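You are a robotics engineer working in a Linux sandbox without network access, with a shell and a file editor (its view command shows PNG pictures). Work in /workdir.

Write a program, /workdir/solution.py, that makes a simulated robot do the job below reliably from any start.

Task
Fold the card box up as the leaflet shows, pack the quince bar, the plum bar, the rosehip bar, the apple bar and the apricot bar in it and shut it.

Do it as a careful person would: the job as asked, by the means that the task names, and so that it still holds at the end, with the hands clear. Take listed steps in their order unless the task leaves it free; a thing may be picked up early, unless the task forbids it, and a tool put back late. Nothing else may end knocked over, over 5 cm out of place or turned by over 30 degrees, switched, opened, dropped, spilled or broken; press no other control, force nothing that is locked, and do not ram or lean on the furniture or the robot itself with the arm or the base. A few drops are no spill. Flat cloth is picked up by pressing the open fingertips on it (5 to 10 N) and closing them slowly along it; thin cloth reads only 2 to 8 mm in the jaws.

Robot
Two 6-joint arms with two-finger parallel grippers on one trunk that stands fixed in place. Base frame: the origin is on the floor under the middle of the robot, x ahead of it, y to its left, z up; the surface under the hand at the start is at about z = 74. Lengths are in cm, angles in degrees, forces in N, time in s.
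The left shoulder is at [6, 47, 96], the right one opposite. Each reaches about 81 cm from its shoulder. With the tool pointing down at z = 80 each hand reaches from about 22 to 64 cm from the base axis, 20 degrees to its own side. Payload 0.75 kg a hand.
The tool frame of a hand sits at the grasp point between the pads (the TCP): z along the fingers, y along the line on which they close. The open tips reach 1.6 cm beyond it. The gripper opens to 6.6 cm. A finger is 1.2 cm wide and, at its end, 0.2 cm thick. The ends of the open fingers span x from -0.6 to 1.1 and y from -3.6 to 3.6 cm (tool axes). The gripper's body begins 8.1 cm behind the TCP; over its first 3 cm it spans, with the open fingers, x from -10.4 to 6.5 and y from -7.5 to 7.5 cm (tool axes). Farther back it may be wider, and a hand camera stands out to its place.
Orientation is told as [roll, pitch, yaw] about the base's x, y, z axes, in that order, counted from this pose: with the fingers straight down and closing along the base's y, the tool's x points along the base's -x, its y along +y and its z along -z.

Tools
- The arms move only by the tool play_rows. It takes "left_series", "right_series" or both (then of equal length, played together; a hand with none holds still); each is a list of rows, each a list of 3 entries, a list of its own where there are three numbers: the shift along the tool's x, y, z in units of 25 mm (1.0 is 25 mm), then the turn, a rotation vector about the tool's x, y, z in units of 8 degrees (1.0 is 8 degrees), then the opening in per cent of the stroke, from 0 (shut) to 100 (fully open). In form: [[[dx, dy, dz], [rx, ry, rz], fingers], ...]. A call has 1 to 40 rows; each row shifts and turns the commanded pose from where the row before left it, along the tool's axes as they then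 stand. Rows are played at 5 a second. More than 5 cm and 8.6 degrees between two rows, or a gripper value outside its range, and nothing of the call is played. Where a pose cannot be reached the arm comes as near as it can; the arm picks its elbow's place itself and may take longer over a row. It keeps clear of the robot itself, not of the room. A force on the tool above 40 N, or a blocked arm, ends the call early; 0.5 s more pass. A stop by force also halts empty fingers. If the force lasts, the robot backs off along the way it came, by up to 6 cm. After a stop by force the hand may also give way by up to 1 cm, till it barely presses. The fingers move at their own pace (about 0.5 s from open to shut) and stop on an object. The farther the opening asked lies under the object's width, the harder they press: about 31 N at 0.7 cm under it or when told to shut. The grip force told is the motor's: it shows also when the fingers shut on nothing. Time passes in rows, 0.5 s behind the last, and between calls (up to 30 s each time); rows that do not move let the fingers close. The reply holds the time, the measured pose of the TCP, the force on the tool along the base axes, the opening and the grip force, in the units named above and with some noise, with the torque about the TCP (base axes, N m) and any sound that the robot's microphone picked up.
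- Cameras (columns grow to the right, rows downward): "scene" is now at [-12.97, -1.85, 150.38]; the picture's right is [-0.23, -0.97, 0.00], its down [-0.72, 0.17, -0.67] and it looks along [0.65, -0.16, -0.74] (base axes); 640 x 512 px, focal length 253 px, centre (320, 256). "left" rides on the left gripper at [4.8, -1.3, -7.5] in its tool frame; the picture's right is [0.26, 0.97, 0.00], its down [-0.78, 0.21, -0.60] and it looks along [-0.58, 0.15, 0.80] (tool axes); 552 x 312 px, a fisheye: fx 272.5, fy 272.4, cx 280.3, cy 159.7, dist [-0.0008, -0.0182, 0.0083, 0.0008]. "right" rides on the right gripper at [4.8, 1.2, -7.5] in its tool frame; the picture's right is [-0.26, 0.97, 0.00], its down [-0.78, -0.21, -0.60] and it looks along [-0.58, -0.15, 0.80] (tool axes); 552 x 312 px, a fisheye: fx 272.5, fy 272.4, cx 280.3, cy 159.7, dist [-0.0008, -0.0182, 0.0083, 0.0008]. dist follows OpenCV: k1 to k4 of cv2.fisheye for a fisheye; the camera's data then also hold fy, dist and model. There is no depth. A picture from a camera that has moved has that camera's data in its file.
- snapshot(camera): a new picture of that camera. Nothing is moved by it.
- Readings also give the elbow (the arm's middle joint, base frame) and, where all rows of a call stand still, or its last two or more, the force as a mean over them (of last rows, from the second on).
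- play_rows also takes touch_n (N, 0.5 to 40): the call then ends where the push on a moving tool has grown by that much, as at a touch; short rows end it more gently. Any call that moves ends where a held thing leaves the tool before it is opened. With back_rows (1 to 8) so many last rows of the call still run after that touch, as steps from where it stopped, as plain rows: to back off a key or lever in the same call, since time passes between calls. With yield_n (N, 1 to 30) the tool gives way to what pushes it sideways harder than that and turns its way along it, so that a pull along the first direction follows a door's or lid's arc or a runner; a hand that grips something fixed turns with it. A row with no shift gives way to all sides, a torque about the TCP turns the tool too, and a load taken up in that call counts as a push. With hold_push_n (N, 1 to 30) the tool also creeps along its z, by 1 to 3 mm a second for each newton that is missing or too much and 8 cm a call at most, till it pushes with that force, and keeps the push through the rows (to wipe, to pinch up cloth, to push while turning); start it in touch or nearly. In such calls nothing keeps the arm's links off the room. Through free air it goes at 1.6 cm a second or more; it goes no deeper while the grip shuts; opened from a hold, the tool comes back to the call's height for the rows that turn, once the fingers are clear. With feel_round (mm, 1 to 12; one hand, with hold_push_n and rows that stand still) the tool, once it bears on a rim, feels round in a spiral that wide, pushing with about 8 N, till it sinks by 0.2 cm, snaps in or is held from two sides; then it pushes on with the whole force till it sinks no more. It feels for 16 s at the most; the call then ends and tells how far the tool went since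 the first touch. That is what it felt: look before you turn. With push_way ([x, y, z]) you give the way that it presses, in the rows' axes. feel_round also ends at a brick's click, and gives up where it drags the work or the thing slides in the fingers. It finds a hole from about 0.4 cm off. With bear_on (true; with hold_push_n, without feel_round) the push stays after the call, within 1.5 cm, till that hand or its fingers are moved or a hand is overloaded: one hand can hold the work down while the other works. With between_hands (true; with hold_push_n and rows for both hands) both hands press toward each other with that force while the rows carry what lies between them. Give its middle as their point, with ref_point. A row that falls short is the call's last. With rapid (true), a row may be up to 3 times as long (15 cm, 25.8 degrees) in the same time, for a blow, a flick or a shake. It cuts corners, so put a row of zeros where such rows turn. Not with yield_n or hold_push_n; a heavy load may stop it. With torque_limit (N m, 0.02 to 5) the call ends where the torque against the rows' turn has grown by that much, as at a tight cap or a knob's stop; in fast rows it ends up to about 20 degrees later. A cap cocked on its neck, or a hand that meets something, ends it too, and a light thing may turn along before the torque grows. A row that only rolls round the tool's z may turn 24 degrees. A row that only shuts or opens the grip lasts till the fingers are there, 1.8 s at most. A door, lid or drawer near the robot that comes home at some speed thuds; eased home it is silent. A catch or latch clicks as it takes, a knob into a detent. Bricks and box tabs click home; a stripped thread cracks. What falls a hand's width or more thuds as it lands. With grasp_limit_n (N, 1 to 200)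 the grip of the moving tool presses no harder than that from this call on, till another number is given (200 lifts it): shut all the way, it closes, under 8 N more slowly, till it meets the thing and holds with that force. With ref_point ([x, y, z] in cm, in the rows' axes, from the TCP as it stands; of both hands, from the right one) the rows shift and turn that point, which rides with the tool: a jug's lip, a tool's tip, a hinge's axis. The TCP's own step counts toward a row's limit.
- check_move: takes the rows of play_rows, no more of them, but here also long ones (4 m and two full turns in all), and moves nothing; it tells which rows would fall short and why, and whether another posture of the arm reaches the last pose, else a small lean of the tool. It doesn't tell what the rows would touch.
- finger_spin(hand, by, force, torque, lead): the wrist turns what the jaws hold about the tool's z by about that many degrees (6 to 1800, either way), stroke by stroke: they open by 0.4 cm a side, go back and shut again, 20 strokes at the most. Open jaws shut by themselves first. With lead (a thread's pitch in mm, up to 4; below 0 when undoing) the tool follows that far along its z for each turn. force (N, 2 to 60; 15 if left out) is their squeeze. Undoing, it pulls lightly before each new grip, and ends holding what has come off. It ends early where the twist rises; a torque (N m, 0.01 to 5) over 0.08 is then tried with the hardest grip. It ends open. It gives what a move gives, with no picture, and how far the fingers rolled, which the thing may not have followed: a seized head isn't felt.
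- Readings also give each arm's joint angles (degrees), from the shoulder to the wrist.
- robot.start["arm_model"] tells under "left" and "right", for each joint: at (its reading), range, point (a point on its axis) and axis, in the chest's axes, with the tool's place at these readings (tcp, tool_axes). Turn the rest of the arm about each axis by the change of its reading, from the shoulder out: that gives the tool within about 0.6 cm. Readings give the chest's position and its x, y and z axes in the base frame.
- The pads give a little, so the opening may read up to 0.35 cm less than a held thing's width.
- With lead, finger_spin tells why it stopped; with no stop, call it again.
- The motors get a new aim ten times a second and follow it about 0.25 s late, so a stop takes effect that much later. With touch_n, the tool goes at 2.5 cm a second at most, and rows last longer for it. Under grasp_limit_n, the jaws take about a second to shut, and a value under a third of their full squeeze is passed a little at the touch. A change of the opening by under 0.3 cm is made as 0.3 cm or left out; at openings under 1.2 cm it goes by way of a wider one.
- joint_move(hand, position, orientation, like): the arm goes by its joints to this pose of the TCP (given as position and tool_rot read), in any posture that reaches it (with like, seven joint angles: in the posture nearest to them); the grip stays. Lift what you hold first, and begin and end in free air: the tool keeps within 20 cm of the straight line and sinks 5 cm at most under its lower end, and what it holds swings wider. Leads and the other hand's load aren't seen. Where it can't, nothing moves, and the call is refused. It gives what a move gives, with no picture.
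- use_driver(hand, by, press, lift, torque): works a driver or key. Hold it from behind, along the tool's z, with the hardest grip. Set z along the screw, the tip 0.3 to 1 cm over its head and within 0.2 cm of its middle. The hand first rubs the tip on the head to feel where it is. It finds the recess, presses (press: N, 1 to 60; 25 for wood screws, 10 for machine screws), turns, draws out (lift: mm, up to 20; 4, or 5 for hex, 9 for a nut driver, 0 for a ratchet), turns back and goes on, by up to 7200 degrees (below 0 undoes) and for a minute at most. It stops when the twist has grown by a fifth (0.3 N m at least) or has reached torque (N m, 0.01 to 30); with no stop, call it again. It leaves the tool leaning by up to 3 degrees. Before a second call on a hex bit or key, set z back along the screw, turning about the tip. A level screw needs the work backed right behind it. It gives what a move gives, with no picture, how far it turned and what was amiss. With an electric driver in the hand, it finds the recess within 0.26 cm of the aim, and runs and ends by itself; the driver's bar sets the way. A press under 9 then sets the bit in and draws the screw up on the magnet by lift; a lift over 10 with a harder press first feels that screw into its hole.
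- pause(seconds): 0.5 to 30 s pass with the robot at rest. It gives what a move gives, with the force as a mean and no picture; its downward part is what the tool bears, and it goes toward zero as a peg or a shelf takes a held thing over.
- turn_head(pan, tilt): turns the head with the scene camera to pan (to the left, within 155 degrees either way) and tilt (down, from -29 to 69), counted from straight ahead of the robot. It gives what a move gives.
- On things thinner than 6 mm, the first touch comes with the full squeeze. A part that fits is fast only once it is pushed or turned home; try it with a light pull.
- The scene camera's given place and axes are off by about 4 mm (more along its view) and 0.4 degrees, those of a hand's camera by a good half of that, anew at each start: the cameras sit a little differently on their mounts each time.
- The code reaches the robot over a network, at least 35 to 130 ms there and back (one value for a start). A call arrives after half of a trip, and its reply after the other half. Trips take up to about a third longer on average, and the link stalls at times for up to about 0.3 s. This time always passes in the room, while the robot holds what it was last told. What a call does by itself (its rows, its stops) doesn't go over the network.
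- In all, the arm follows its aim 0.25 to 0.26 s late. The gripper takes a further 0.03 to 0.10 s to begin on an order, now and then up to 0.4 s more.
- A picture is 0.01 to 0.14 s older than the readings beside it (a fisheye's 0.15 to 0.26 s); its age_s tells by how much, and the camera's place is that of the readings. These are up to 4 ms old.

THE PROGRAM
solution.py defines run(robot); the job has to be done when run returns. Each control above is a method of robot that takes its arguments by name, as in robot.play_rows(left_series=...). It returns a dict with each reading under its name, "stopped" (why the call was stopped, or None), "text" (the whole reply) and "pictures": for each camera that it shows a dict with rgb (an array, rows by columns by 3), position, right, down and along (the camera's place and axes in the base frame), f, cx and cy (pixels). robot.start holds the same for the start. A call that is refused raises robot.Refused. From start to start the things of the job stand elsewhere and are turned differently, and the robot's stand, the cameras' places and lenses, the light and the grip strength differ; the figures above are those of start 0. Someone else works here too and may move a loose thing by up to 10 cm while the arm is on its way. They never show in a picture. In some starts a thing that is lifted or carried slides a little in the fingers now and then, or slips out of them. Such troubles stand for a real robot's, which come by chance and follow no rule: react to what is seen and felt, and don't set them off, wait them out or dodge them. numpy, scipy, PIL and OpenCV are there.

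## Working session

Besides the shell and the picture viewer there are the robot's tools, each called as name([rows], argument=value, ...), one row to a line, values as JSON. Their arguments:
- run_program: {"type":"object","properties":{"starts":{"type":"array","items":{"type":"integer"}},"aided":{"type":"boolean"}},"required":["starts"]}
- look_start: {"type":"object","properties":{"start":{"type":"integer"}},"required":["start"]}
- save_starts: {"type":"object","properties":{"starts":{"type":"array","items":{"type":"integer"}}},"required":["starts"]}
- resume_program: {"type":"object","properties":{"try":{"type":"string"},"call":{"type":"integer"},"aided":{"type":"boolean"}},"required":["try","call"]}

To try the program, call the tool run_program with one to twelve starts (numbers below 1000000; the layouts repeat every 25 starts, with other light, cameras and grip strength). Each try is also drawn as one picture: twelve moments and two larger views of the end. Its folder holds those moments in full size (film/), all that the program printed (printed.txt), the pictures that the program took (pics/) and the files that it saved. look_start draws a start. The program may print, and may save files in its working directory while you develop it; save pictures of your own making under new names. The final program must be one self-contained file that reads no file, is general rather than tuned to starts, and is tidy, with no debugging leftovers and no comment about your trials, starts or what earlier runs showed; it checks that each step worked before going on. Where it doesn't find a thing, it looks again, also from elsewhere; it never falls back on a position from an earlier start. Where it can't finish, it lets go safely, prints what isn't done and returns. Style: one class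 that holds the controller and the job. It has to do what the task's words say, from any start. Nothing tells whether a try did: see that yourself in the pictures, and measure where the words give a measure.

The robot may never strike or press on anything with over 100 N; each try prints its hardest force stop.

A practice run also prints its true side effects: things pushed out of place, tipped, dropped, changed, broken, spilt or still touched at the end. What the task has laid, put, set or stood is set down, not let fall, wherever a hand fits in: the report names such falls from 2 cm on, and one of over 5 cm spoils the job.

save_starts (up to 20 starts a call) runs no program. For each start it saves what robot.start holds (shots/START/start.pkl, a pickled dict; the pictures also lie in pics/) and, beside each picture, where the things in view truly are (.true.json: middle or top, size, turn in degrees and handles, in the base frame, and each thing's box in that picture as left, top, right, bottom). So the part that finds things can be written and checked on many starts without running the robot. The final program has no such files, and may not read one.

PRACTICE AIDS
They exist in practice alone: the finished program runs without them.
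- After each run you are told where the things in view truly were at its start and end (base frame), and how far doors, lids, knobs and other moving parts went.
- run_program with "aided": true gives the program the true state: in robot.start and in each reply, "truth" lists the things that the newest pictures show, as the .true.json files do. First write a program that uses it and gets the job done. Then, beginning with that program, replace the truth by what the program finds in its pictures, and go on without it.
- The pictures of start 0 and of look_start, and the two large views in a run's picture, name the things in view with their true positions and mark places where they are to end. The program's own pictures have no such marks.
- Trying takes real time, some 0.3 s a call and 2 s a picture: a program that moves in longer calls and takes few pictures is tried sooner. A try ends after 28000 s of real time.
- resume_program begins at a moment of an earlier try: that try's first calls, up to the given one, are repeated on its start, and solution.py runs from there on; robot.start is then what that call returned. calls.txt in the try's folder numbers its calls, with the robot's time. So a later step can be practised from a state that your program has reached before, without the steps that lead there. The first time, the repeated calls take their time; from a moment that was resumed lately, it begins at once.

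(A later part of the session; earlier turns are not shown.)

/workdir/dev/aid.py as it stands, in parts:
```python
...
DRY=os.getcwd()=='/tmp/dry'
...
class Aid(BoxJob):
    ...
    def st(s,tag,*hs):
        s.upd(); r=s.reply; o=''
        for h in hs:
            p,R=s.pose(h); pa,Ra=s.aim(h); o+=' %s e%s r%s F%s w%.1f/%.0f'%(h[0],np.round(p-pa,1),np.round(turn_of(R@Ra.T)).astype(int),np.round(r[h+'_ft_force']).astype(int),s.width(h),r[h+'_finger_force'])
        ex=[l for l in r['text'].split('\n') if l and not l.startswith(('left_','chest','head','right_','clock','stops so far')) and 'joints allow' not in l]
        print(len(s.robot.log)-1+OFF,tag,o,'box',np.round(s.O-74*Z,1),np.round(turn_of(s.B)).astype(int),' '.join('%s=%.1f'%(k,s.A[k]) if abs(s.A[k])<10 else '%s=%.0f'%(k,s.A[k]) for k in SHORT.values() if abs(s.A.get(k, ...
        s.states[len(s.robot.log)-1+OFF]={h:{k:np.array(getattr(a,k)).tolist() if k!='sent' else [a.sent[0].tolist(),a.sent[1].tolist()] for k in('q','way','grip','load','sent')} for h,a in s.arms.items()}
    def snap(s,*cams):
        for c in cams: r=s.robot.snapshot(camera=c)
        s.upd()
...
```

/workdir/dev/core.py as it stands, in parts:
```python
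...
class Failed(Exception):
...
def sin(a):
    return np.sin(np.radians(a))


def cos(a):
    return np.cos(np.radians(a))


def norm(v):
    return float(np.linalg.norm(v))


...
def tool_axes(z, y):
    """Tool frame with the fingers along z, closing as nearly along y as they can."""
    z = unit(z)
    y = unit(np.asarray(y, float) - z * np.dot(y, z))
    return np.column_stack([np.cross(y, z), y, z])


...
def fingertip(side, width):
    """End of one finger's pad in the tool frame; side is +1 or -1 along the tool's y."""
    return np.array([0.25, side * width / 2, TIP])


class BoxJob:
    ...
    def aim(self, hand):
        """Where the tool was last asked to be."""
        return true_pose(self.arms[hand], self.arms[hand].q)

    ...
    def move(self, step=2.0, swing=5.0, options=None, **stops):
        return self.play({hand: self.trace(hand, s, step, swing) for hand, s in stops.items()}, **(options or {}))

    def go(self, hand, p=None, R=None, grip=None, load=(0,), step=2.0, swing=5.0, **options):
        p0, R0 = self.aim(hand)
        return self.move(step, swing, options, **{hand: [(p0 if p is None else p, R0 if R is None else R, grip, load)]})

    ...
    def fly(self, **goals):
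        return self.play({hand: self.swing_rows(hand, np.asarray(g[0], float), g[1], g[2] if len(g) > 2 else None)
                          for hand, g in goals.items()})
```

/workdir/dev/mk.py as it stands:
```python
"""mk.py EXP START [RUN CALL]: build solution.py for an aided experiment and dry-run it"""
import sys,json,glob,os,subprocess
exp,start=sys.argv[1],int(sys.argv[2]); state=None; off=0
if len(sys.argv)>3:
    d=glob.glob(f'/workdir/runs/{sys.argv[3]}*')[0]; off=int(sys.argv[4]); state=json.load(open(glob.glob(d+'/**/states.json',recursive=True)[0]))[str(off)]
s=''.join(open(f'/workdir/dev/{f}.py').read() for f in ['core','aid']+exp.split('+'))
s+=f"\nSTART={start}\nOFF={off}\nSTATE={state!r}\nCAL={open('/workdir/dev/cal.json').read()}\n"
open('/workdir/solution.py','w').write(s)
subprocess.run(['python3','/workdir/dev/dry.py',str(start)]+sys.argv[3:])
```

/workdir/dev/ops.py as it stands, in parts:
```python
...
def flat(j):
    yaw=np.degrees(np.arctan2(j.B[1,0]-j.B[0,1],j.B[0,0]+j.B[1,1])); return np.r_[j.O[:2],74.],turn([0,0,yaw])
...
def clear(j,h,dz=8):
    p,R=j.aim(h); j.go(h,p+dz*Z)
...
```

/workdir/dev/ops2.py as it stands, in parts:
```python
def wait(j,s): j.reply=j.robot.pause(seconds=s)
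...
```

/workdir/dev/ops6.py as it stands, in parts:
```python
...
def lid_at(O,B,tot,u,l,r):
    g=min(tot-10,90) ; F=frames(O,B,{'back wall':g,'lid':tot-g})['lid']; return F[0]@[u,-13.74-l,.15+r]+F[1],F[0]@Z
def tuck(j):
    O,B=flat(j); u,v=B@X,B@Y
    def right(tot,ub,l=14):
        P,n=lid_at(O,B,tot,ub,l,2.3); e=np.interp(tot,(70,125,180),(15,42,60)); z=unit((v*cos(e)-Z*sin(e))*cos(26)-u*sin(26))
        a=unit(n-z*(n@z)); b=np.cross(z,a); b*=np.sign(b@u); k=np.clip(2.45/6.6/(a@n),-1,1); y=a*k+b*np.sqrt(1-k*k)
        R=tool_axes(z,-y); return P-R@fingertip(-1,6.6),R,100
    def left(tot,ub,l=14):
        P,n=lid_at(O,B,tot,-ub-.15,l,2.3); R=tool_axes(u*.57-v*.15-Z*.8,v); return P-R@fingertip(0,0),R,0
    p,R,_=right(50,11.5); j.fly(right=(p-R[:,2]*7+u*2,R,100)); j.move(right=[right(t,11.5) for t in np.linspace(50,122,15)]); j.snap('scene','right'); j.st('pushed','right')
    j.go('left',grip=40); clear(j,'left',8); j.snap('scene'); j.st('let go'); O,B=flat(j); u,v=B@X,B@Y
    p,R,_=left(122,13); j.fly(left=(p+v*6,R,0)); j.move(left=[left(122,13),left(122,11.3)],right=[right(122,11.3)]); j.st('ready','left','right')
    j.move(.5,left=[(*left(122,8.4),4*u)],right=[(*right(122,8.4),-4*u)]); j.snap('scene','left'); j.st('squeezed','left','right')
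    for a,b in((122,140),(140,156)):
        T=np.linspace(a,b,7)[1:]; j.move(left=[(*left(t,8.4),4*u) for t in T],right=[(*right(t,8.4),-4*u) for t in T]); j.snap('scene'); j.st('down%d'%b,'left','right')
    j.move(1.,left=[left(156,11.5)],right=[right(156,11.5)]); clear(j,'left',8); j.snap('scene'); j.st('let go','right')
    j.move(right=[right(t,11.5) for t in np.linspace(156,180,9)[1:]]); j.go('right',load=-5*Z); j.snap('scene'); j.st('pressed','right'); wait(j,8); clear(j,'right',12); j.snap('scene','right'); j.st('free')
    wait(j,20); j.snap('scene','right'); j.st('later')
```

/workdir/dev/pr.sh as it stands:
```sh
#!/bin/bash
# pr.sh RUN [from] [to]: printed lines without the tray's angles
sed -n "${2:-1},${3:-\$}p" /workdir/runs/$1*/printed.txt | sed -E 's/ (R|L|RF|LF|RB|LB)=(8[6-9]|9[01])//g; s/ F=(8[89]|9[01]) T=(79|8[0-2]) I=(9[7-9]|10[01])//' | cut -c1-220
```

resume_program(try="054_start13", call=160, aided=true)

```text
start 13: the program ran to its end; ended at 555 s after 116 calls; force stops 0; side effects: lt box lid is still touched; picture: runs/055_start13/film.png
truly, at the start (base frame, cm): card box middle [39.9, -11.9, 74.1], turned -167.0 degrees; quince bar middle [30.2, 12.1, 74.9], turned -94.0 degrees; card box inside top [40.0, -12.0, 74.3], turned -167.0 degrees; plum bar middle [52.4, 24.4, 74.9], turned -158.0 degrees; rosehip bar middle [45.9, 14.6, 74.9], turned -54.0 degrees; apple bar middle [32.7, 23.3, 74.9], turned -172.0 degrees; apricot bar middle [59.1, -1.7, 74.9], turned -130.0 degrees; card box right front ear middle [26.3, -2.9, 74.1], turned to 0.0 degrees (shut 90.0, open 0.0); card box front wall middle [37.2, -0.5, 74.1], turned to -0.0 degrees (shut 90.0, open 0.0); card box wall top middle [36.7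, 1.9, 74.1], turned to 0.0 degrees (shut 90.0, open 0.0); card box right side middle [29.0, -14.5, 74.1], turned to 0.0 degrees (shut 90.0, open 0.0); card box inner wall middle [36.1, 4.1, 74.1], turned to 0.0 degrees (shut 90.0, open 0.0); card box left front ear middle [48.1, 2.3, 74.1], turned to 0.0 degrees (shut 90.0, open 0.0); card box right back ear middle [31.7, -25.8, 74.1], turned to 0.0 degrees (shut 90.0, open 0.0); card box left side middle [50.8, -9.3, 74.1], turned to 0.0 degrees (shut 90.0, open 0.0); card box back wall middle [42.6, -23.3, 74.1], turned to -0.0 degrees (shut 90.0, open 0.0)
truly, at the end (base frame, cm): card box middle [34.0, 1.4, 74.1], turned -145.0 degrees; quince bar middle [34.0, 2.5, 75.2], turned -157.0 degrees; card box inside top [34.1, 1.2, 74.3], turned -145.0 degrees; plum bar middle [52.9, 29.9, 74.9], turned -159.0 degrees; rosehip bar middle [40.4, 0.4, 75.2], turned -146.0 degrees; apple bar middle [32.5, -5.0, 75.2], turned -147.0 degrees; apricot bar middle [59.1, -1.7, 74.9], turned -130.0 degrees; card box left lid wing middle [46.1, 0.8, 86.9], turned to 53.9 degrees (shut 90.0, open 0.0); card box lid middle [39.0, -5.7, 86.9], turned to 32.8 degrees (shut 90.0, open 0.0); card box lid flap middle [36.8, -2.6, 95.4], turned to 87.0 degrees (shut 90.0, open 0.0); card box right lid wing middle [30.3, -10.2, 86.9], turned to 51.9 degrees (shut 90.0, open 0.0); card box left back ear middle [45.0, -2.4, 76.3], turned to 89.2 degrees (shut 90.0, open 0.0); card box back wall middle [39.9, -7.1, 76.1], turned to 71.6 degrees (shut 90.0, open 0.0); card box right side middle [26.5, -3.9, 76.2], turned to 88.4 degrees (shut 90.0, open 0.0); card box right front ear middle [23.2, 5.2, 76.3], turned to 89.5 degrees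 (shut 90.0, open 0.0); card box wall top middle [28.7, 9.0, 78.3], turned to 80.4 degrees (shut 90.0, open 0.0)
truly, parts that move: card box right front ear turns from 90 (shut) to 0 (open) degrees: 0 at the start, 0 to 89.5 on the way, 89.5 at the end; card box front wall turns from 90 (shut) to 0 (open) degrees: -0 at the start, -0 to 90.6 on the way, 89.4 at the end; card box wall top turns from 90 (shut) to 0 (open) degrees: 0 at the start, 0 to 81.4 on the way, 80.4 at the end; card box right side turns from 90 (shut) to 0 (open) degrees: 0 at the start, 0 to 88.7 on the way, 88.4 at the end; card box inner wall turns from 90 (shut) to 0 (open) degrees: 0 at the start, 0 to 100.1 on the way, 98.5 at the end; card box left front ear turns from 90 (shut) to 0 (open) degrees: 0 at the start, 0 to 89.9 on the way, 89.5 at the end; card box right back ear turns from 90 (shut) to 0 (open) degrees: 0 at the start, 0 to 96.9 on the way, 96.9 at the end; card box left side turns from 90 (shut) to 0 (open) degrees: 0 at the start, 0 to 88.7 on the way, 88.2 at the end
m  l e[-0.1 -0.1 -0.4] r[0 1 0] F[-2  1  4] w0.0/0 box [35.6 -3.   0. ] [ 0  0 -3] R=88 L=88 LF=90 LB=89 F=89 T=81 I=98 B=39 Lid=7.5 RW=64 LW=67 Fl=102
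239 put  l e[ 0.2  0.1 -0.2] r[0 0 0] F[ 1 -1  3] w5.2/0 box [35.2 -2.9  0. ] [ 0  0 -3] R=88 L=88 LF=90 LB=89 F=89 T=81 I=98 B=39 Lid=7.5 RW=64 LW=67 Fl=102
242 packed  box [35.1 -2.8  0. ] [ 0  0 -2] R=88 L=88 LF=90 LB=89 F=89 T=81 I=98 B=39 Lid=7.5 RW=64 LW=67 Fl=102
245 grabbed  l e[ 0.3  0.2 -0.2] r[1 0 0] F[-1  2  5] w0.8/32 box [35.1 -2.5  0. ] [ 0  0 -2] R=88 L=88 LF=90 LB=89 F=90 T=81 I=99 B=38 Lid=7.4 RW=64 LW=67 Fl=102
246 carried  l e[ 0.2  0.2 -0.2] r[0 0 0] F[-4  7  3] w0.8/33 box [35. -7.  0.] [  0   0 -10] R=88 L=88 LF=90 LB=89 F=90 T=81 I=100 B=38 Lid=7.4 RW=64 LW=67 Fl=102
251 pushed  r e[ 0.1 -0.1 -0.1] r[1 0 0] F[-13  -8   2] w6.6/0 box [35. -7.  0.] [  0   0 -10] R=88 L=88 LF=90 LB=90 F=90 T=81 I=100 B=38 Lid=32 RW=64 LW=67 Fl=102
254 let go  box [35.1 -6.2  0. ] [ 0  0 -3] R=88 L=88 LF=90 LB=90 F=89 T=80 I=98 B=38 Lid=27 RW=64 LW=67 Fl=58
256 ready  l e[ 0.3  0.  -0.2] r[0 0 0] F[-3 13  0] w0.0/24 r e[ 0.1 -0.1 -0. ] r[0 0 0] F[-15  -8   1] w6.6/0 box [34.  -3.4  0. ] [0 0 6] R=88 L=88 LF=90 LB=89 F=89 T=80 I=98 B=89 Lid=22 RW=64 LW=67 Fl=83
259 squeezed  l e[2.8 0.7 0.3] r[ 1 -2  2] F[-4 13  1] w0.0/24 r e[-1.6  0.7 -0.4] r[0 1 3] F[14  7 -4] w6.6/0 box [35.8 -1.   0. ] [ 0  0 21] R=88 L=88 RF=90 LF=90 RB=90 LB=89 F=89 T=80 I=98 B=87 Lid=22 RW=64 LW=67 Fl=83
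261 down140  l e[ 2.5  0.9 -0. ] r[ 1 -2  1] F[  2 -10  -3] w0.0/24 r e[-1.3  0.7  0.2] r[0 1 2] F[-11 -10   5] w6.6/0 box [35.9 -0.5  0. ] [ 0  0 26] R=88 L=88 RF=90 LF=90 RB=90 LB=90 F=89 T=80 I=98 B=91 Lid=32 RW=58 LW=67 Fl=83
263 down156  l e[2.2 0.7 0.2] r[ 1 -2  1] F[-1 -3  5] w0.0/24 r e[-0.7  0.9  1.8] r[2 0 1] F[-11 -14  13] w6.5/0 box [36.6 -0.4  0. ] [ 0  0 32] R=88 L=88 RF=90 LF=90 RB=90 LB=90 F=89 T=80 I=98 B=91 Lid=45 RW=56 LW=66 Fl=87
266 let go  r e[ 0.2 -0.1 -0. ] r[0 0 0] F[-16 -10   3] w6.6/0 box [36.7 -0.2  0. ] [ 0  0 33] R=88 L=88 RF=90 LF=90 RB=90 LB=90 F=89 T=80 I=98 B=90 Lid=33 RW=55 LW=64 Fl=87
269 pressed  r e[ 2.  -0.2  3.1] r[ 3 -2 -2] F[-5 -9 27] w6.6/0 box [36.7 -0.   0. ] [ 0  0 33] R=88 L=88 RF=90 LF=90 RB=95 LB=96 F=89 T=80 I=98 B=91 Lid=46 RW=55 LW=60 Fl=87
273 free  box [34.   1.4  0. ] [ 0  0 35] R=88 L=88 RF=90 LF=90 RB=95 LB=89 F=89 T=80 I=98 B=72 Lid=33 RW=52 LW=54 Fl=87
276 later  box [34.   1.4  0. ] [ 0  0 35] R=88 L=88 RF=90 LF=90 RB=95 LB=89 F=89 T=80 I=98 B=72 Lid=33 RW=52 LW=54 Fl=87
```

```bash
cd /workdir; dev/pr.sh 055 | sed 's/RW=64 //' | head -28
```

```text
163 anchor  r e[-0.2  0.3 -0.1] r[ 1  0 -1] F[-2 -5 23] w6.3/0 box [36.3 -3.9  0.1] [ 0  0 10] LW=1.4 Fl=79
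164 w5.0  r e[-0.2  0.1 -0. ] r[ 3  1 -3] F[-10 -14  25] w5.2/0 box [36.3 -3.9  0.2] [ 1  0 10] LW=1.4 Fl=94
165 w3.7  r e[-0.2  0.2 -0.1] r[ 3  1 -3] F[-10 -13  25] w3.6/0 box [36.3 -3.9  0.2] [ 1  0 10] LW=1.4 Fl=131
166 w2.8  r e[-0.2  0.3 -0. ] r[ 3  0 -2] F[ 3 -4 13] w2.6/0 box [36.3 -3.9  0.1] [ 0  0 10] LW=1.4 Fl=158
167 w2.2  r e[-0.2  0.3 -0. ] r[ 2  1 -2] F[ 6 -2 11] w2.1/0 box [36.3 -3.9  0.1] [ 1  0 10] LW=1.4 Fl=172
168 held  box [36.3 -3.9  0.1] [ 1  0 10] LW=1.4 Fl=172
170 free  r e[ 0.   0.3 -0.2] r[1 1 0] F[-3  0 -6] w6.4/0 box [36.2 -4.   0.1] [ 1  0 10] LW=1.4 Fl=102
171 carried  l e[ 0.1 -0.  -0.2] r[0 0 0] F[-2  2  4] w0.8/33 box [40.  -3.9  0.2] [  0   0 -17] LW=1.4 Fl=102
177 close  l e[-0.2  0.  -0.5] r[1 0 0] F[ 5 -8 -6] w0.8/32 r e[-0.1  0.1 -0.2] r[ 1  1 -1] F[11  1  0] w0.4/33 box [38.8 -3.5  3.2] [ -2 -18 -19] Lid=-0.6 LW=24 Fl=102
179 fold  l e[ 0.5  0.3 -0. ] r[0 0 0] F[-8 11  3] w0.8/33 r e[0.3 0.8 1.2] r[ 2 -1  0] F[-10  -3  23] w0.2/33 box [40.5 -3.5  0.3] [  0   2 -17] LW=116 Fl=102
184 free  r e[-0.1  0.1 -0.2] r[1 0 0] F[-1  0 -6] w2.0/0 box [40.2 -3.8  0.3] [  0   1 -17] LW=67 Fl=102
185 carried  l e[ 0.1  0.1 -0.1] r[0 0 0] F[ 2 -2  4] w0.8/33 box [34.7 -1.5  0.3] [ 0  1 -6] LW=67 Fl=102
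190 under  r e[-0.1  0.3  0.2] r[1 0 0] F[-1 -1 -6] w6.6/0 box [34.8 -1.2  1.6] [-9  1 -5] Lid=-1.1 LW=67 Fl=102
191 lowered  r e[-0.   0.2  0.1] r[1 0 0] F[ 6 -2 -8] w6.6/0 box [35.1 -1.6  0.6] [-1  0 -5] Lid=9.6 LW=67 Fl=102
193 up50  r e[ 0.  -0.1  0.2] r[1 0 0] F[-2 -2 -8] w6.6/0 box [35.1 -1.7  0.8] [-2  0 -5] Lid=13 LW=67 Fl=102
195 up90  r e[ 0.  -0.3  0. ] r[1 0 0] F[-7 -8 -1] w6.6/0 box [35.1 -1.7  0.7] [-2  0 -5] Lid=11 LW=67 Fl=102
201 lid up  box [35.1 -1.8  0.3] [ 0  0 -5] B=42 Lid=8.6 LW=67 Fl=102
204 left off  box [35.1 -1.7  0. ] [ 0  0 -5] B=41 Lid=8.2 LW=67 Fl=102
208 got quince  l e[ 0.2  0.3 -0.1] r[0 0 0] F[ 0 -1  4] w4.2/6 box [35.4 -3.1  0. ] [ 0  0 -3] B=41 Lid=7.6 LW=67 Fl=102
212 put  l e[-0.1  0.2 -0.3] r[1 0 0] F[-4  4  5] w5.2/0 box [35.4 -3.1  0. ] [ 0  0 -3] B=39 Lid=7.6 LW=67 Fl=102
217 got apple  l e[ 0.1  0.  -0. ] r[0 0 0] F[ 0 -1  5] w4.3/8 box [35.4 -3.1  0. ] [ 0  0 -3] B=39 Lid=7.6 LW=67 Fl=102
221 put  l e[ 0.2  0.2 -0.3] r[1 0 0] F[-2  5  6] w5.1/0 box [34.9 -3.   0. ] [ 0  0 -3] B=39 Lid=7.6 LW=67 Fl=102
226 got rosehip  l e[ 0.1  0.1 -0.2] r[0 0 0] F[-6  6  3] w4.2/6 box [34.8 -3.   0. ] [ 0  0 -3] B=39 Lid=7.6 LW=67 Fl=102
230 put  l e[ 0.  -0.  -0.4] r[1 0 0] F[-12  15   5] w5.2/0 box [35.6 -3.   0. ] [ 0  0 -3] B=39 Lid=7.6 LW=67 Fl=102
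235 got plum  l e[-0.1 -0.1 -0.4] r[0 1 0] F[-2  1  4] w0.0/0 box [35.6 -3.   0. ] [ 0  0 -3] B=39 Lid=7.5 LW=67 Fl=102
239 put  l e[ 0.2  0.1 -0.2] r[0 0 0] F[ 1 -1  3] w5.2/0 box [35.2 -2.9  0. ] [ 0  0 -3] B=39 Lid=7.5 LW=67 Fl=102
242 packed  box [35.1 -2.8  0. ] [ 0  0 -2] B=39 Lid=7.5 LW=67 Fl=102
245 grabbed  l e[ 0.3  0.2 -0.2] r[1 0 0] F[-1  2  5] w0.8/32 box [35.1 -2.5  0. ] [ 0  0 -2] B=38 Lid=7.4 LW=67 Fl=102
```

```bash
cd /workdir; python3 - <<'E'
s=open('dev/ops6.py').read()
a=s.index("    p,R,_=right(50")
s=s[:a].replace(",2.3)",",2.1)").replace("2.45/6.6","2.25/6.6")+'''    p,R,_=right(40,11.5); j.fly(right=(p-R[:,2]*7+u*2,R,100)); j.move(right=[right(t,11.5) for t in np.linspace(40,119,15)]); j.snap('scene','right'); j.st('pushed','right')
    j.go('left',grip=60); p,R=j.aim('left'); j.move(left=[(p+3.3*Z+v,R),(p+4*Z+7*v,R)]); j.snap('scene'); j.st('let go'); O,B=flat(j); u,v=B@X,B@Y
    p,R,_=left(119,14); j.fly(left=(p+v*9,R,0)); j.move(left=[left(119,14),left(119,11.3)],right=[right(119,11.3)]); j.snap('scene'); j.st('ready','left','right')
    N=8
    j.move(.25,left=[(*left(119,10),2*u),(*left(119,8.3),N*u)],right=[(*right(119,10),-2*u),(*right(119,8.3),-N*u)]); j.go('left',load=N*u); j.snap('scene','left'); j.st('squeezed','left','right')
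    for a,b in((119,138),(138,156)):
        T=np.linspace(a,b,7)[1:]; j.move(left=[(*left(t,8.3),N*u) for t in T],right=[(*right(t,8.3),-N*u) for t in T]); j.snap('scene'); j.st('down%d'%b,'left','right')
    j.move(.4,left=[left(156,9),left(156,11.5)],right=[right(156,9),right(156,11.5)]); clear(j,'left',8); j.snap('scene'); j.st('let go','right')
    j.move(right=[right(t,11.5) for t in np.linspace(156,180,9)[1:]]); j.go('right',load=-5*Z); j.snap('scene'); j.st('pressed','right'); wait(j,8); clear(j,'right',12); j.snap('scene','right'); j.st('free')
    wait(j,20); j.snap('scene','right'); j.st('later')
'''
open('dev/ops6.py','w').write(s)
E
echo "def main(j): j.snap('scene'); tuck(j)" > dev/g4.py
python3 dev/mk.py model+ops+ops2+ops3+ops5+ops6+g4 13 055 246
```

```text
dry ok 11 lines {'right': 56.3, 'rightq5': 66, 'left': 50.7, 'leftq5': 39}
```

resume_program(try="055_start13", call=246, aided=true)

```text
start 13: the program ran to its end; ended at 561 s after 32 calls; force stops 0; side effects: lt box lid is still touched; picture: runs/056_start13/film.png
truly, at the start (base frame, cm): card box middle [39.9, -11.9, 74.1], turned -167.0 degrees; quince bar middle [30.2, 12.1, 74.9], turned -94.0 degrees; card box inside top [40.0, -12.0, 74.3], turned -167.0 degrees; plum bar middle [52.4, 24.4, 74.9], turned -158.0 degrees; rosehip bar middle [45.9, 14.6, 74.9], turned -54.0 degrees; apple bar middle [32.7, 23.3, 74.9], turned -172.0 degrees; apricot bar middle [59.1, -1.7, 74.9], turned -130.0 degrees; card box right front ear middle [26.3, -2.9, 74.1], turned to 0.0 degrees (shut 90.0, open 0.0); card box front wall middle [37.2, -0.5, 74.1], turned to -0.0 degrees (shut 90.0, open 0.0); card box wall top middle [36.7, 1.9, 74.1], turned to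 0.0 degrees (shut 90.0, open 0.0); card box right side middle [29.0, -14.5, 74.1], turned to 0.0 degrees (shut 90.0, open 0.0); card box inner wall middle [36.1, 4.1, 74.1], turned to 0.0 degrees (shut 90.0, open 0.0); card box left front ear middle [48.1, 2.3, 74.1], turned to 0.0 degrees (shut 90.0, open 0.0); card box right back ear middle [31.7, -25.8, 74.1], turned to 0.0 degrees (shut 90.0, open 0.0); card box left side middle [50.8, -9.3, 74.1], turned to 0.0 degrees (shut 90.0, open 0.0); card box back wall middle [42.6, -23.3, 74.1], turned to -0.0 degrees (shut 90.0, open 0.0)
truly, at the end (base frame, cm): card box middle [45.5, 5.7, 74.1], turned 175.0 degrees; quince bar middle [46.0, 6.7, 75.2], turned 164.0 degrees; card box inside top [45.5, 5.5, 74.3], turned 175.0 degrees; plum bar middle [52.9, 29.9, 74.9], turned -159.0 degrees; apple bar middle [40.0, 1.6, 75.2], turned 174.0 degrees; apricot bar middle [59.1, -1.7, 74.9], turned -130.0 degrees; card box lid middle [44.7, -3.4, 86.8], turned to 37.8 degrees (shut 90.0, open 0.0); card box lid flap middle [45.0, 0.3, 94.9], turned to 102.2 degrees (shut 90.0, open 0.0); card box left lid wing middle [54.4, -3.0, 86.8], turned to 50.3 degrees (shut 90.0, open 0.0); card box right lid wing middle [35.1, -1.3, 86.8], turned to 48.8 degrees (shut 90.0, open 0.0); card box back wall middle [44.5, -4.8, 76.0], turned to 66.3 degrees (shut 90.0, open 0.0); card box right back ear middle [37.8, -3.0, 76.3], turned to 90.0 degrees (shut 90.0, open 0.0); card box left side middle [54.7, 4.8, 76.2], turned to 88.3 degrees (shut 90.0, open 0.0); card box right side middle [36.3, 6.5, 76.2], turned to 88.3 degrees (shut 90.0, open 0.0); card box wall top middle [46.3, 15.0, 78.3], turned to 80.4 degrees (shut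 90.0, open 0.0); card box inner wall middle [46.3, 14.6, 76.4], turned to 98.5 degrees (shut 90.0, open 0.0)
truly, parts that move: card box right front ear turns from 90 (shut) to 0 (open) degrees: 0 at the start, 0 to 0 on the way, 0 at the end; card box front wall turns from 90 (shut) to 0 (open) degrees: -0 at the start, -0 to 90.6 on the way, 89.4 at the end; card box wall top turns from 90 (shut) to 0 (open) degrees: 0 at the start, 0 to 81.4 on the way, 80.4 at the end; card box right side turns from 90 (shut) to 0 (open) degrees: 0 at the start, 0 to 88.7 on the way, 88.3 at the end; card box inner wall turns from 90 (shut) to 0 (open) degrees: 0 at the start, 0 to 100 on the way, 98.5 at the end; card box left front ear turns from 90 (shut) to 0 (open) degrees: 0 at the start, 0 to 0 on the way, 0 at the end; card box right back ear turns from 90 (shut) to 0 (open) degrees: 0 at the start, 0 to 104 on the way, 90 at the end; card box left side turns from 90 (shut) to 0 (open) degrees: 0 at the start, 0 to 88.7 on the way, 88.3 at the end
251 pushed  r e[ 0.1 -0.1  0. ] r[1 0 0] F[-13  -7   1] w6.6/0 box [35. -7.  0.] [  0   0 -10] R=88 L=88 RB=90 LB=90 F=90 T=81 I=100 B=38 Lid=29 RW=64 LW=67 Fl=102
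254 let go  box [35.1 -6.2  0. ] [ 0  0 -9] R=88 L=88 RB=90 LB=90 F=89 T=80 I=98 B=91 Lid=26 RW=64 LW=67 Fl=102
257 ready  l e[ 0.3 -0.  -0.2] r[1 0 0] F[-2 11  1] w0.0/24 r e[ 0.2 -0.3  0. ] r[1 0 0] F[-13  -8   0] w6.6/0 box [35.2 -6.1  0. ] [ 0  0 -9] R=88 L=88 RB=90 LB=90 F=89 T=80 I=98 B=91 Lid=28 RW=64 LW=67 Fl=102
261 squeezed  l e[4.7 1.3 0.7] r[ 1 -4  2] F[-5 13  1] w0.0/24 r e[-3.3  1.6 -0.3] r[0 2 5] F[13  7 -3] w6.6/0 box [41.3 -0.5  0. ] [  0   0 -10] R=88 L=88 RB=90 LB=90 F=89 T=80 I=98 B=88 Lid=22 RW=64 LW=67 Fl=102
263 down138  l e[4.3 1.5 0.4] r[ 2 -4  2] F[  4 -12  -3] w0.0/24 r e[-3.4  1.9  0.2] r[0 2 5] F[ 9  6 -2] w6.6/0 box [41.5  0.1  0. ] [  0   0 -10] R=88 L=88 RB=90 LB=90 F=89 T=80 I=98 B=91 Lid=39 RW=64 LW=67 Fl=102
265 down156  l e[4.  1.3 0.4] r[ 1 -3  2] F[ 0 -2  4] w0.0/24 r e[-2.7  2.5  2.5] r[3 1 4] F[-10 -13  18] w6.5/0 box [42.4  2.2  0. ] [  0   0 -12] R=88 L=88 RB=96 LB=90 F=89 T=80 I=98 B=91 Lid=46 RW=62 LW=63 Fl=102
268 let go  r e[-0.   0.1  0.1] r[0 0 0] F[-15  -9   3] w6.6/0 box [44.9  3.2  0. ] [ 0  0 -7] R=88 L=88 RB=92 LB=90 F=89 T=80 I=98 B=91 Lid=38 RW=60 LW=61 Fl=102
271 pressed  r e[1.3 0.9 4.1] r[ 4 -3  1] F[-4 -7 32] w6.4/0 box [45.7  4.9  0. ] [ 0  0 -5] R=88 L=88 RB=104 LB=90 F=89 T=80 I=98 B=91 Lid=47 RW=54 LW=55 Fl=102
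275 free  box [45.5  5.7  0. ] [ 0  0 -5] R=88 L=88 RB=90 LB=90 F=89 T=80 I=98 B=66 Lid=38 RW=49 LW=50 Fl=102
278 later  box [45.5  5.7  0. ] [ 0  0 -5] R=88 L=88 RB=90 LB=90 F=89 T=80 I=98 B=66 Lid=38 RW=49 LW=50 Fl=102
```

```bash
cd /workdir; python3 - <<'E'
s=open('dev/ops6.py').read()
a=s.index("        P,n=lid_at(O,B,tot,ub,l,2.1); e=")
b=s.index("    def left(tot")
s=s[:a]+'''        P,n=lid_at(O,B,tot,ub,l,2.2); e=np.interp(tot,(70,125,180),(15,42,60)); y=u*cos(21)+n*sin(21); z=v*cos(e)-Z*sin(e); z=z-y*(z@y)
        R=tool_axes(z,-y); return P-R@fingertip(-1,6.6),R,100
'''+s[b:]
s=s.replace("-ub-.15,l,2.1","-ub-.15,l,2.2")
a=s.index("    N=8\n"); b=s.index("    for a,b in((119,138)")
s=s[:a]+'''    for ub,N in((9.9,0),(9.7,2),(9.4,4),(9,6),(8.5,8)):
        j.move(.25,left=[(*left(119,ub),N*u)]*2,right=[(*right(119,ub),-N*u)]*2); j.snap('scene'); j.st('N%d'%N,'left','right')
        if not DRY and norm(j.O-O)>2.5: raise Failed('slid')
    j.snap('left','right')
'''+s[b:].replace('8.3','8.5')
open('dev/ops6.py','w').write(s)
E
python3 dev/mk.py model+ops+ops2+ops3+ops5+ops6+g4 13 055 246
```

```text
dry ok 15 lines {'right': 53.8, 'rightq5': 56, 'left': 50.5, 'leftq5': 39}
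```

resume_program(try="055_start13", call=246, aided=true)

```text
start 13: the program ran to its end; ended at 561 s after 40 calls; force stops 0; side effects: none; picture: runs/057_start13/film.png
truly, at the start (base frame, cm): card box middle [39.9, -11.9, 74.1], turned -167.0 degrees; quince bar middle [30.2, 12.1, 74.9], turned -94.0 degrees; card box inside top [40.0, -12.0, 74.3], turned -167.0 degrees; plum bar middle [52.4, 24.4, 74.9], turned -158.0 degrees; rosehip bar middle [45.9, 14.6, 74.9], turned -54.0 degrees; apple bar middle [32.7, 23.3, 74.9], turned -172.0 degrees; apricot bar middle [59.1, -1.7, 74.9], turned -130.0 degrees; card box right front ear middle [26.3, -2.9, 74.1], turned to 0.0 degrees (shut 90.0, open 0.0); card box front wall middle [37.2, -0.5, 74.1], turned to -0.0 degrees (shut 90.0, open 0.0); card box wall top middle [36.7, 1.9, 74.1], turned to 0.0 degrees (shut 90.0, open 0.0); card box right side middle [29.0, -14.5, 74.1], turned to 0.0 degrees (shut 90.0, open 0.0); card box inner wall middle [36.1, 4.1, 74.1], turned to 0.0 degrees (shut 90.0, open 0.0); card box left front ear middle [48.1, 2.3, 74.1], turned to 0.0 degrees (shut 90.0, open 0.0); card box right back ear middle [31.7, -25.8, 74.1], turned to 0.0 degrees (shut 90.0, open 0.0); card box left side middle [50.8, -9.3, 74.1], turned to 0.0 degrees (shut 90.0, open 0.0); card box back wall middle [42.6, -23.3, 74.1], turned to -0.0 degrees (shut 90.0, open 0.0)
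truly, at the end (base frame, cm): card box middle [36.0, -6.4, 74.1], turned 175.0 degrees; quince bar middle [36.6, -5.1, 75.2], turned 164.0 degrees; card box inside top [36.0, -6.6, 74.3], turned 175.0 degrees; plum bar middle [52.9, 29.9, 74.9], turned -159.0 degrees; rosehip bar middle [40.3, -10.6, 75.2], turned 175.0 degrees; apple bar middle [30.8, -10.1, 75.2], turned 175.0 degrees; apricot bar middle [59.1, -1.7, 74.9], turned -130.0 degrees; card box left lid wing middle [44.7, -7.4, 76.3], turned to 87.3 degrees (shut 90.0, open 0.0); card box left side middle [45.2, -7.2, 76.2], turned to 89.3 degrees (shut 90.0, open 0.0); card box lid middle [36.0, -6.9, 77.9], turned to 91.7 degrees (shut 90.0, open 0.0); card box left front ear middle [43.4, 2.3, 76.2], turned to 89.5 degrees (shut 90.0, open 0.0); card box wall top middle [36.8, 2.9, 78.3], turned to 80.4 degrees (shut 90.0, open 0.0); card box right side middle [26.9, -5.6, 76.2], turned to 89.3 degrees (shut 90.0, open 0.0); card box right lid wing middle [27.2, -5.9, 76.3], turned to 87.3 degrees (shut 90.0, open 0.0); card box right front ear middle [30.2, 3.5, 76.2], turned to 89.5 degrees (shut 90.0, open 0.0); card box inner wall middle [36.8, 2.5, 76.4], turned to 98.4 degrees (shut 90.0, open 0.0)
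truly, parts that move: card box right front ear turns from 90 (shut) to 0 (open) degrees: 0 at the start, 0 to 89.5 on the way, 89.5 at the end; card box front wall turns from 90 (shut) to 0 (open) degrees: -0 at the start, -0 to 89.7 on the way, 89.4 at the end; card box wall top turns from 90 (shut) to 0 (open) degrees: 0 at the start, 0 to 81.1 on the way, 80.4 at the end; card box right side turns from 90 (shut) to 0 (open) degrees: 0 at the start, 0 to 89.3 on the way, 89.3 at the end; card box inner wall turns from 90 (shut) to 0 (open) degrees: 0 at the start, 0 to 99.5 on the way, 98.4 at the end; card box left front ear turns from 90 (shut) to 0 (open) degrees: 0 at the start, 0 to 89.5 on the way, 89.5 at the end; card box right back ear turns from 90 (shut) to 0 (open) degrees: 0 at the start, 0 to 90 on the way, 90 at the end; card box left side turns from 90 (shut) to 0 (open) degrees: 0 at the start, 0 to 89.3 on the way, 89.3 at the end
8 L=88 RF=90 RB=90 LB=90 F=90 T=81 I=100 Lid=28 LW=67 Fl=102
254 let go  box [35.1 -6.3  0. ] [ 0  0 -9] R=88 L=88 RF=90 RB=90 LB=90 F=89 T=80 I=98 B=91 Lid=26 LW=67 Fl=102
257 ready  l e[ 0.3  0.  -0.2] r[0 0 0] F[-3 12  1] w0.0/24 r e[ 0.3 -0.2 -0.1] r[0 0 0] F[-10  -7   1] w6.6/0 box [35.2 -6.1  0. ] [ 0  0 -9] R=88 L=88 RF=90 RB=90 LB=90 F=89 T=80 I=98 B=91 Lid=27 RW=64 LW=67 Fl=102
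259 N0  l e[-0.3 -0.2 -0.1] r[ 0  0 -1] F[-4 12  0] w0.0/24 r e[ 0.1 -0.2 -0.3] r[0 1 0] F[13  6 -4] w6.6/0 box [35.2 -6.   0. ] [ 0  0 -9] R=88 L=88 RF=90 RB=90 LB=90 F=89 T=80 I=98 B=91 Lid=27 RW=64 LW=67 Fl=102
261 N2  l e[ 0.2 -0.1 -0.1] r[ 0 -1 -1] F[-6 13  1] w0.0/24 r e[-0.2 -0.1 -0.3] r[0 1 0] F[15  4 -4] w6.6/0 box [35.2 -5.9  0. ] [ 0  0 -9] R=88 L=88 RF=90 RB=90 LB=90 F=89 T=80 I=98 B=91 Lid=27 RW=80 LW=76 Fl=102
263 N4  l e[ 0.9 -0.   0.1] r[ 1 -2  0] F[-8 12  1] w0.0/24 r e[-0.3 -0.1 -0.1] r[0 1 1] F[13  3 -4] w6.6/0 box [35.4 -5.7  0. ] [ 0  0 -9] R=88 L=88 RF=90 RB=90 LB=90 F=89 T=80 I=98 B=91 Lid=26 RW=100 LW=92 Fl=102
265 N6  l e[1.7 0.3 0.1] r[ 1 -3  0] F[-10  16   1] w0.0/24 r e[-0.5 -0.2  0. ] r[0 1 1] F[18  1 -1] w6.6/1 box [35.2 -5.7  0. ] [ 0  0 -8] R=88 L=88 RF=90 RB=90 LB=90 F=89 T=80 I=98 B=90 Lid=25 RW=116 LW=104 Fl=102
267 N8  l e[1.4 0.2 0.3] r[ 1 -3 -1] F[-14  15   1] w0.0/24 r e[-0.2 -0.4  0.1] r[0 1 1] F[22  1 -3] w6.6/0 box [35.2 -5.7  0.1] [ 0  1 -8] R=88 L=88 RF=90 RB=90 LB=90 F=89 T=80 I=98 B=90 Lid=24 RW=118 LW=113 Fl=102
271 down138  l e[ 1.5  0.6 -0.1] r[ 2 -3 -1] F[-9 -6 -4] w0.0/24 r e[-0.1 -0.3  0.5] r[1 0 1] F[  1 -13   4] w6.6/1 box [35.4 -6.2  0.1] [ 0  1 -5] R=88 L=88 RF=90 RB=90 LB=90 F=89 T=80 I=98 B=90 Lid=44 RW=112 LW=113 Fl=102
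273 down156  l e[ 1.5  1.  -0.5] r[ 2 -2  0] F[-12   4   3] w0.0/24 r e[ 0.1 -0.2  0.7] r[1 1 1] F[  0 -15   6] w6.6/1 box [35.5 -6.4  0.3] [ 0  2 -5] R=88 L=88 RF=90 RB=90 LB=90 F=89 T=80 I=98 B=90 Lid=64 RW=110 LW=114 Fl=102
276 let go  r e[-0.1  0.2  0.1] r[0 0 0] F[-12  -8   2] w6.6/0 box [36.  -6.4  0. ] [ 0  0 -5] R=88 L=88 RF=90 RB=90 LB=90 F=89 T=80 I=98 B=90 Lid=65 RW=86 LW=86 Fl=102
279 pressed  r e[ 0.1  0.1 -0.2] r[-1 -1  1] F[-9 -5  7] w6.6/0 box [36.  -6.4  0. ] [ 0  0 -5] R=88 L=89 RF=90 RB=90 LB=90 F=89 T=80 I=98 B=90 Lid=92 RW=86 LW=87 Fl=102
283 free  box [36.  -6.4  0. ] [ 0  0 -5] R=89 L=89 RF=90 LF=90 RB=90 LB=90 F=89 T=80 I=98 B=90 Lid=92 RW=87 LW=87 Fl=102
286 later  box [36.  -6.4  0. ] [ 0  0 -5] R=89 L=89 RF=90 LF=90 RB=90 LB=90 F=89 T=80 I=98 B=90 Lid=92 RW=87 LW=87 Fl=102
```

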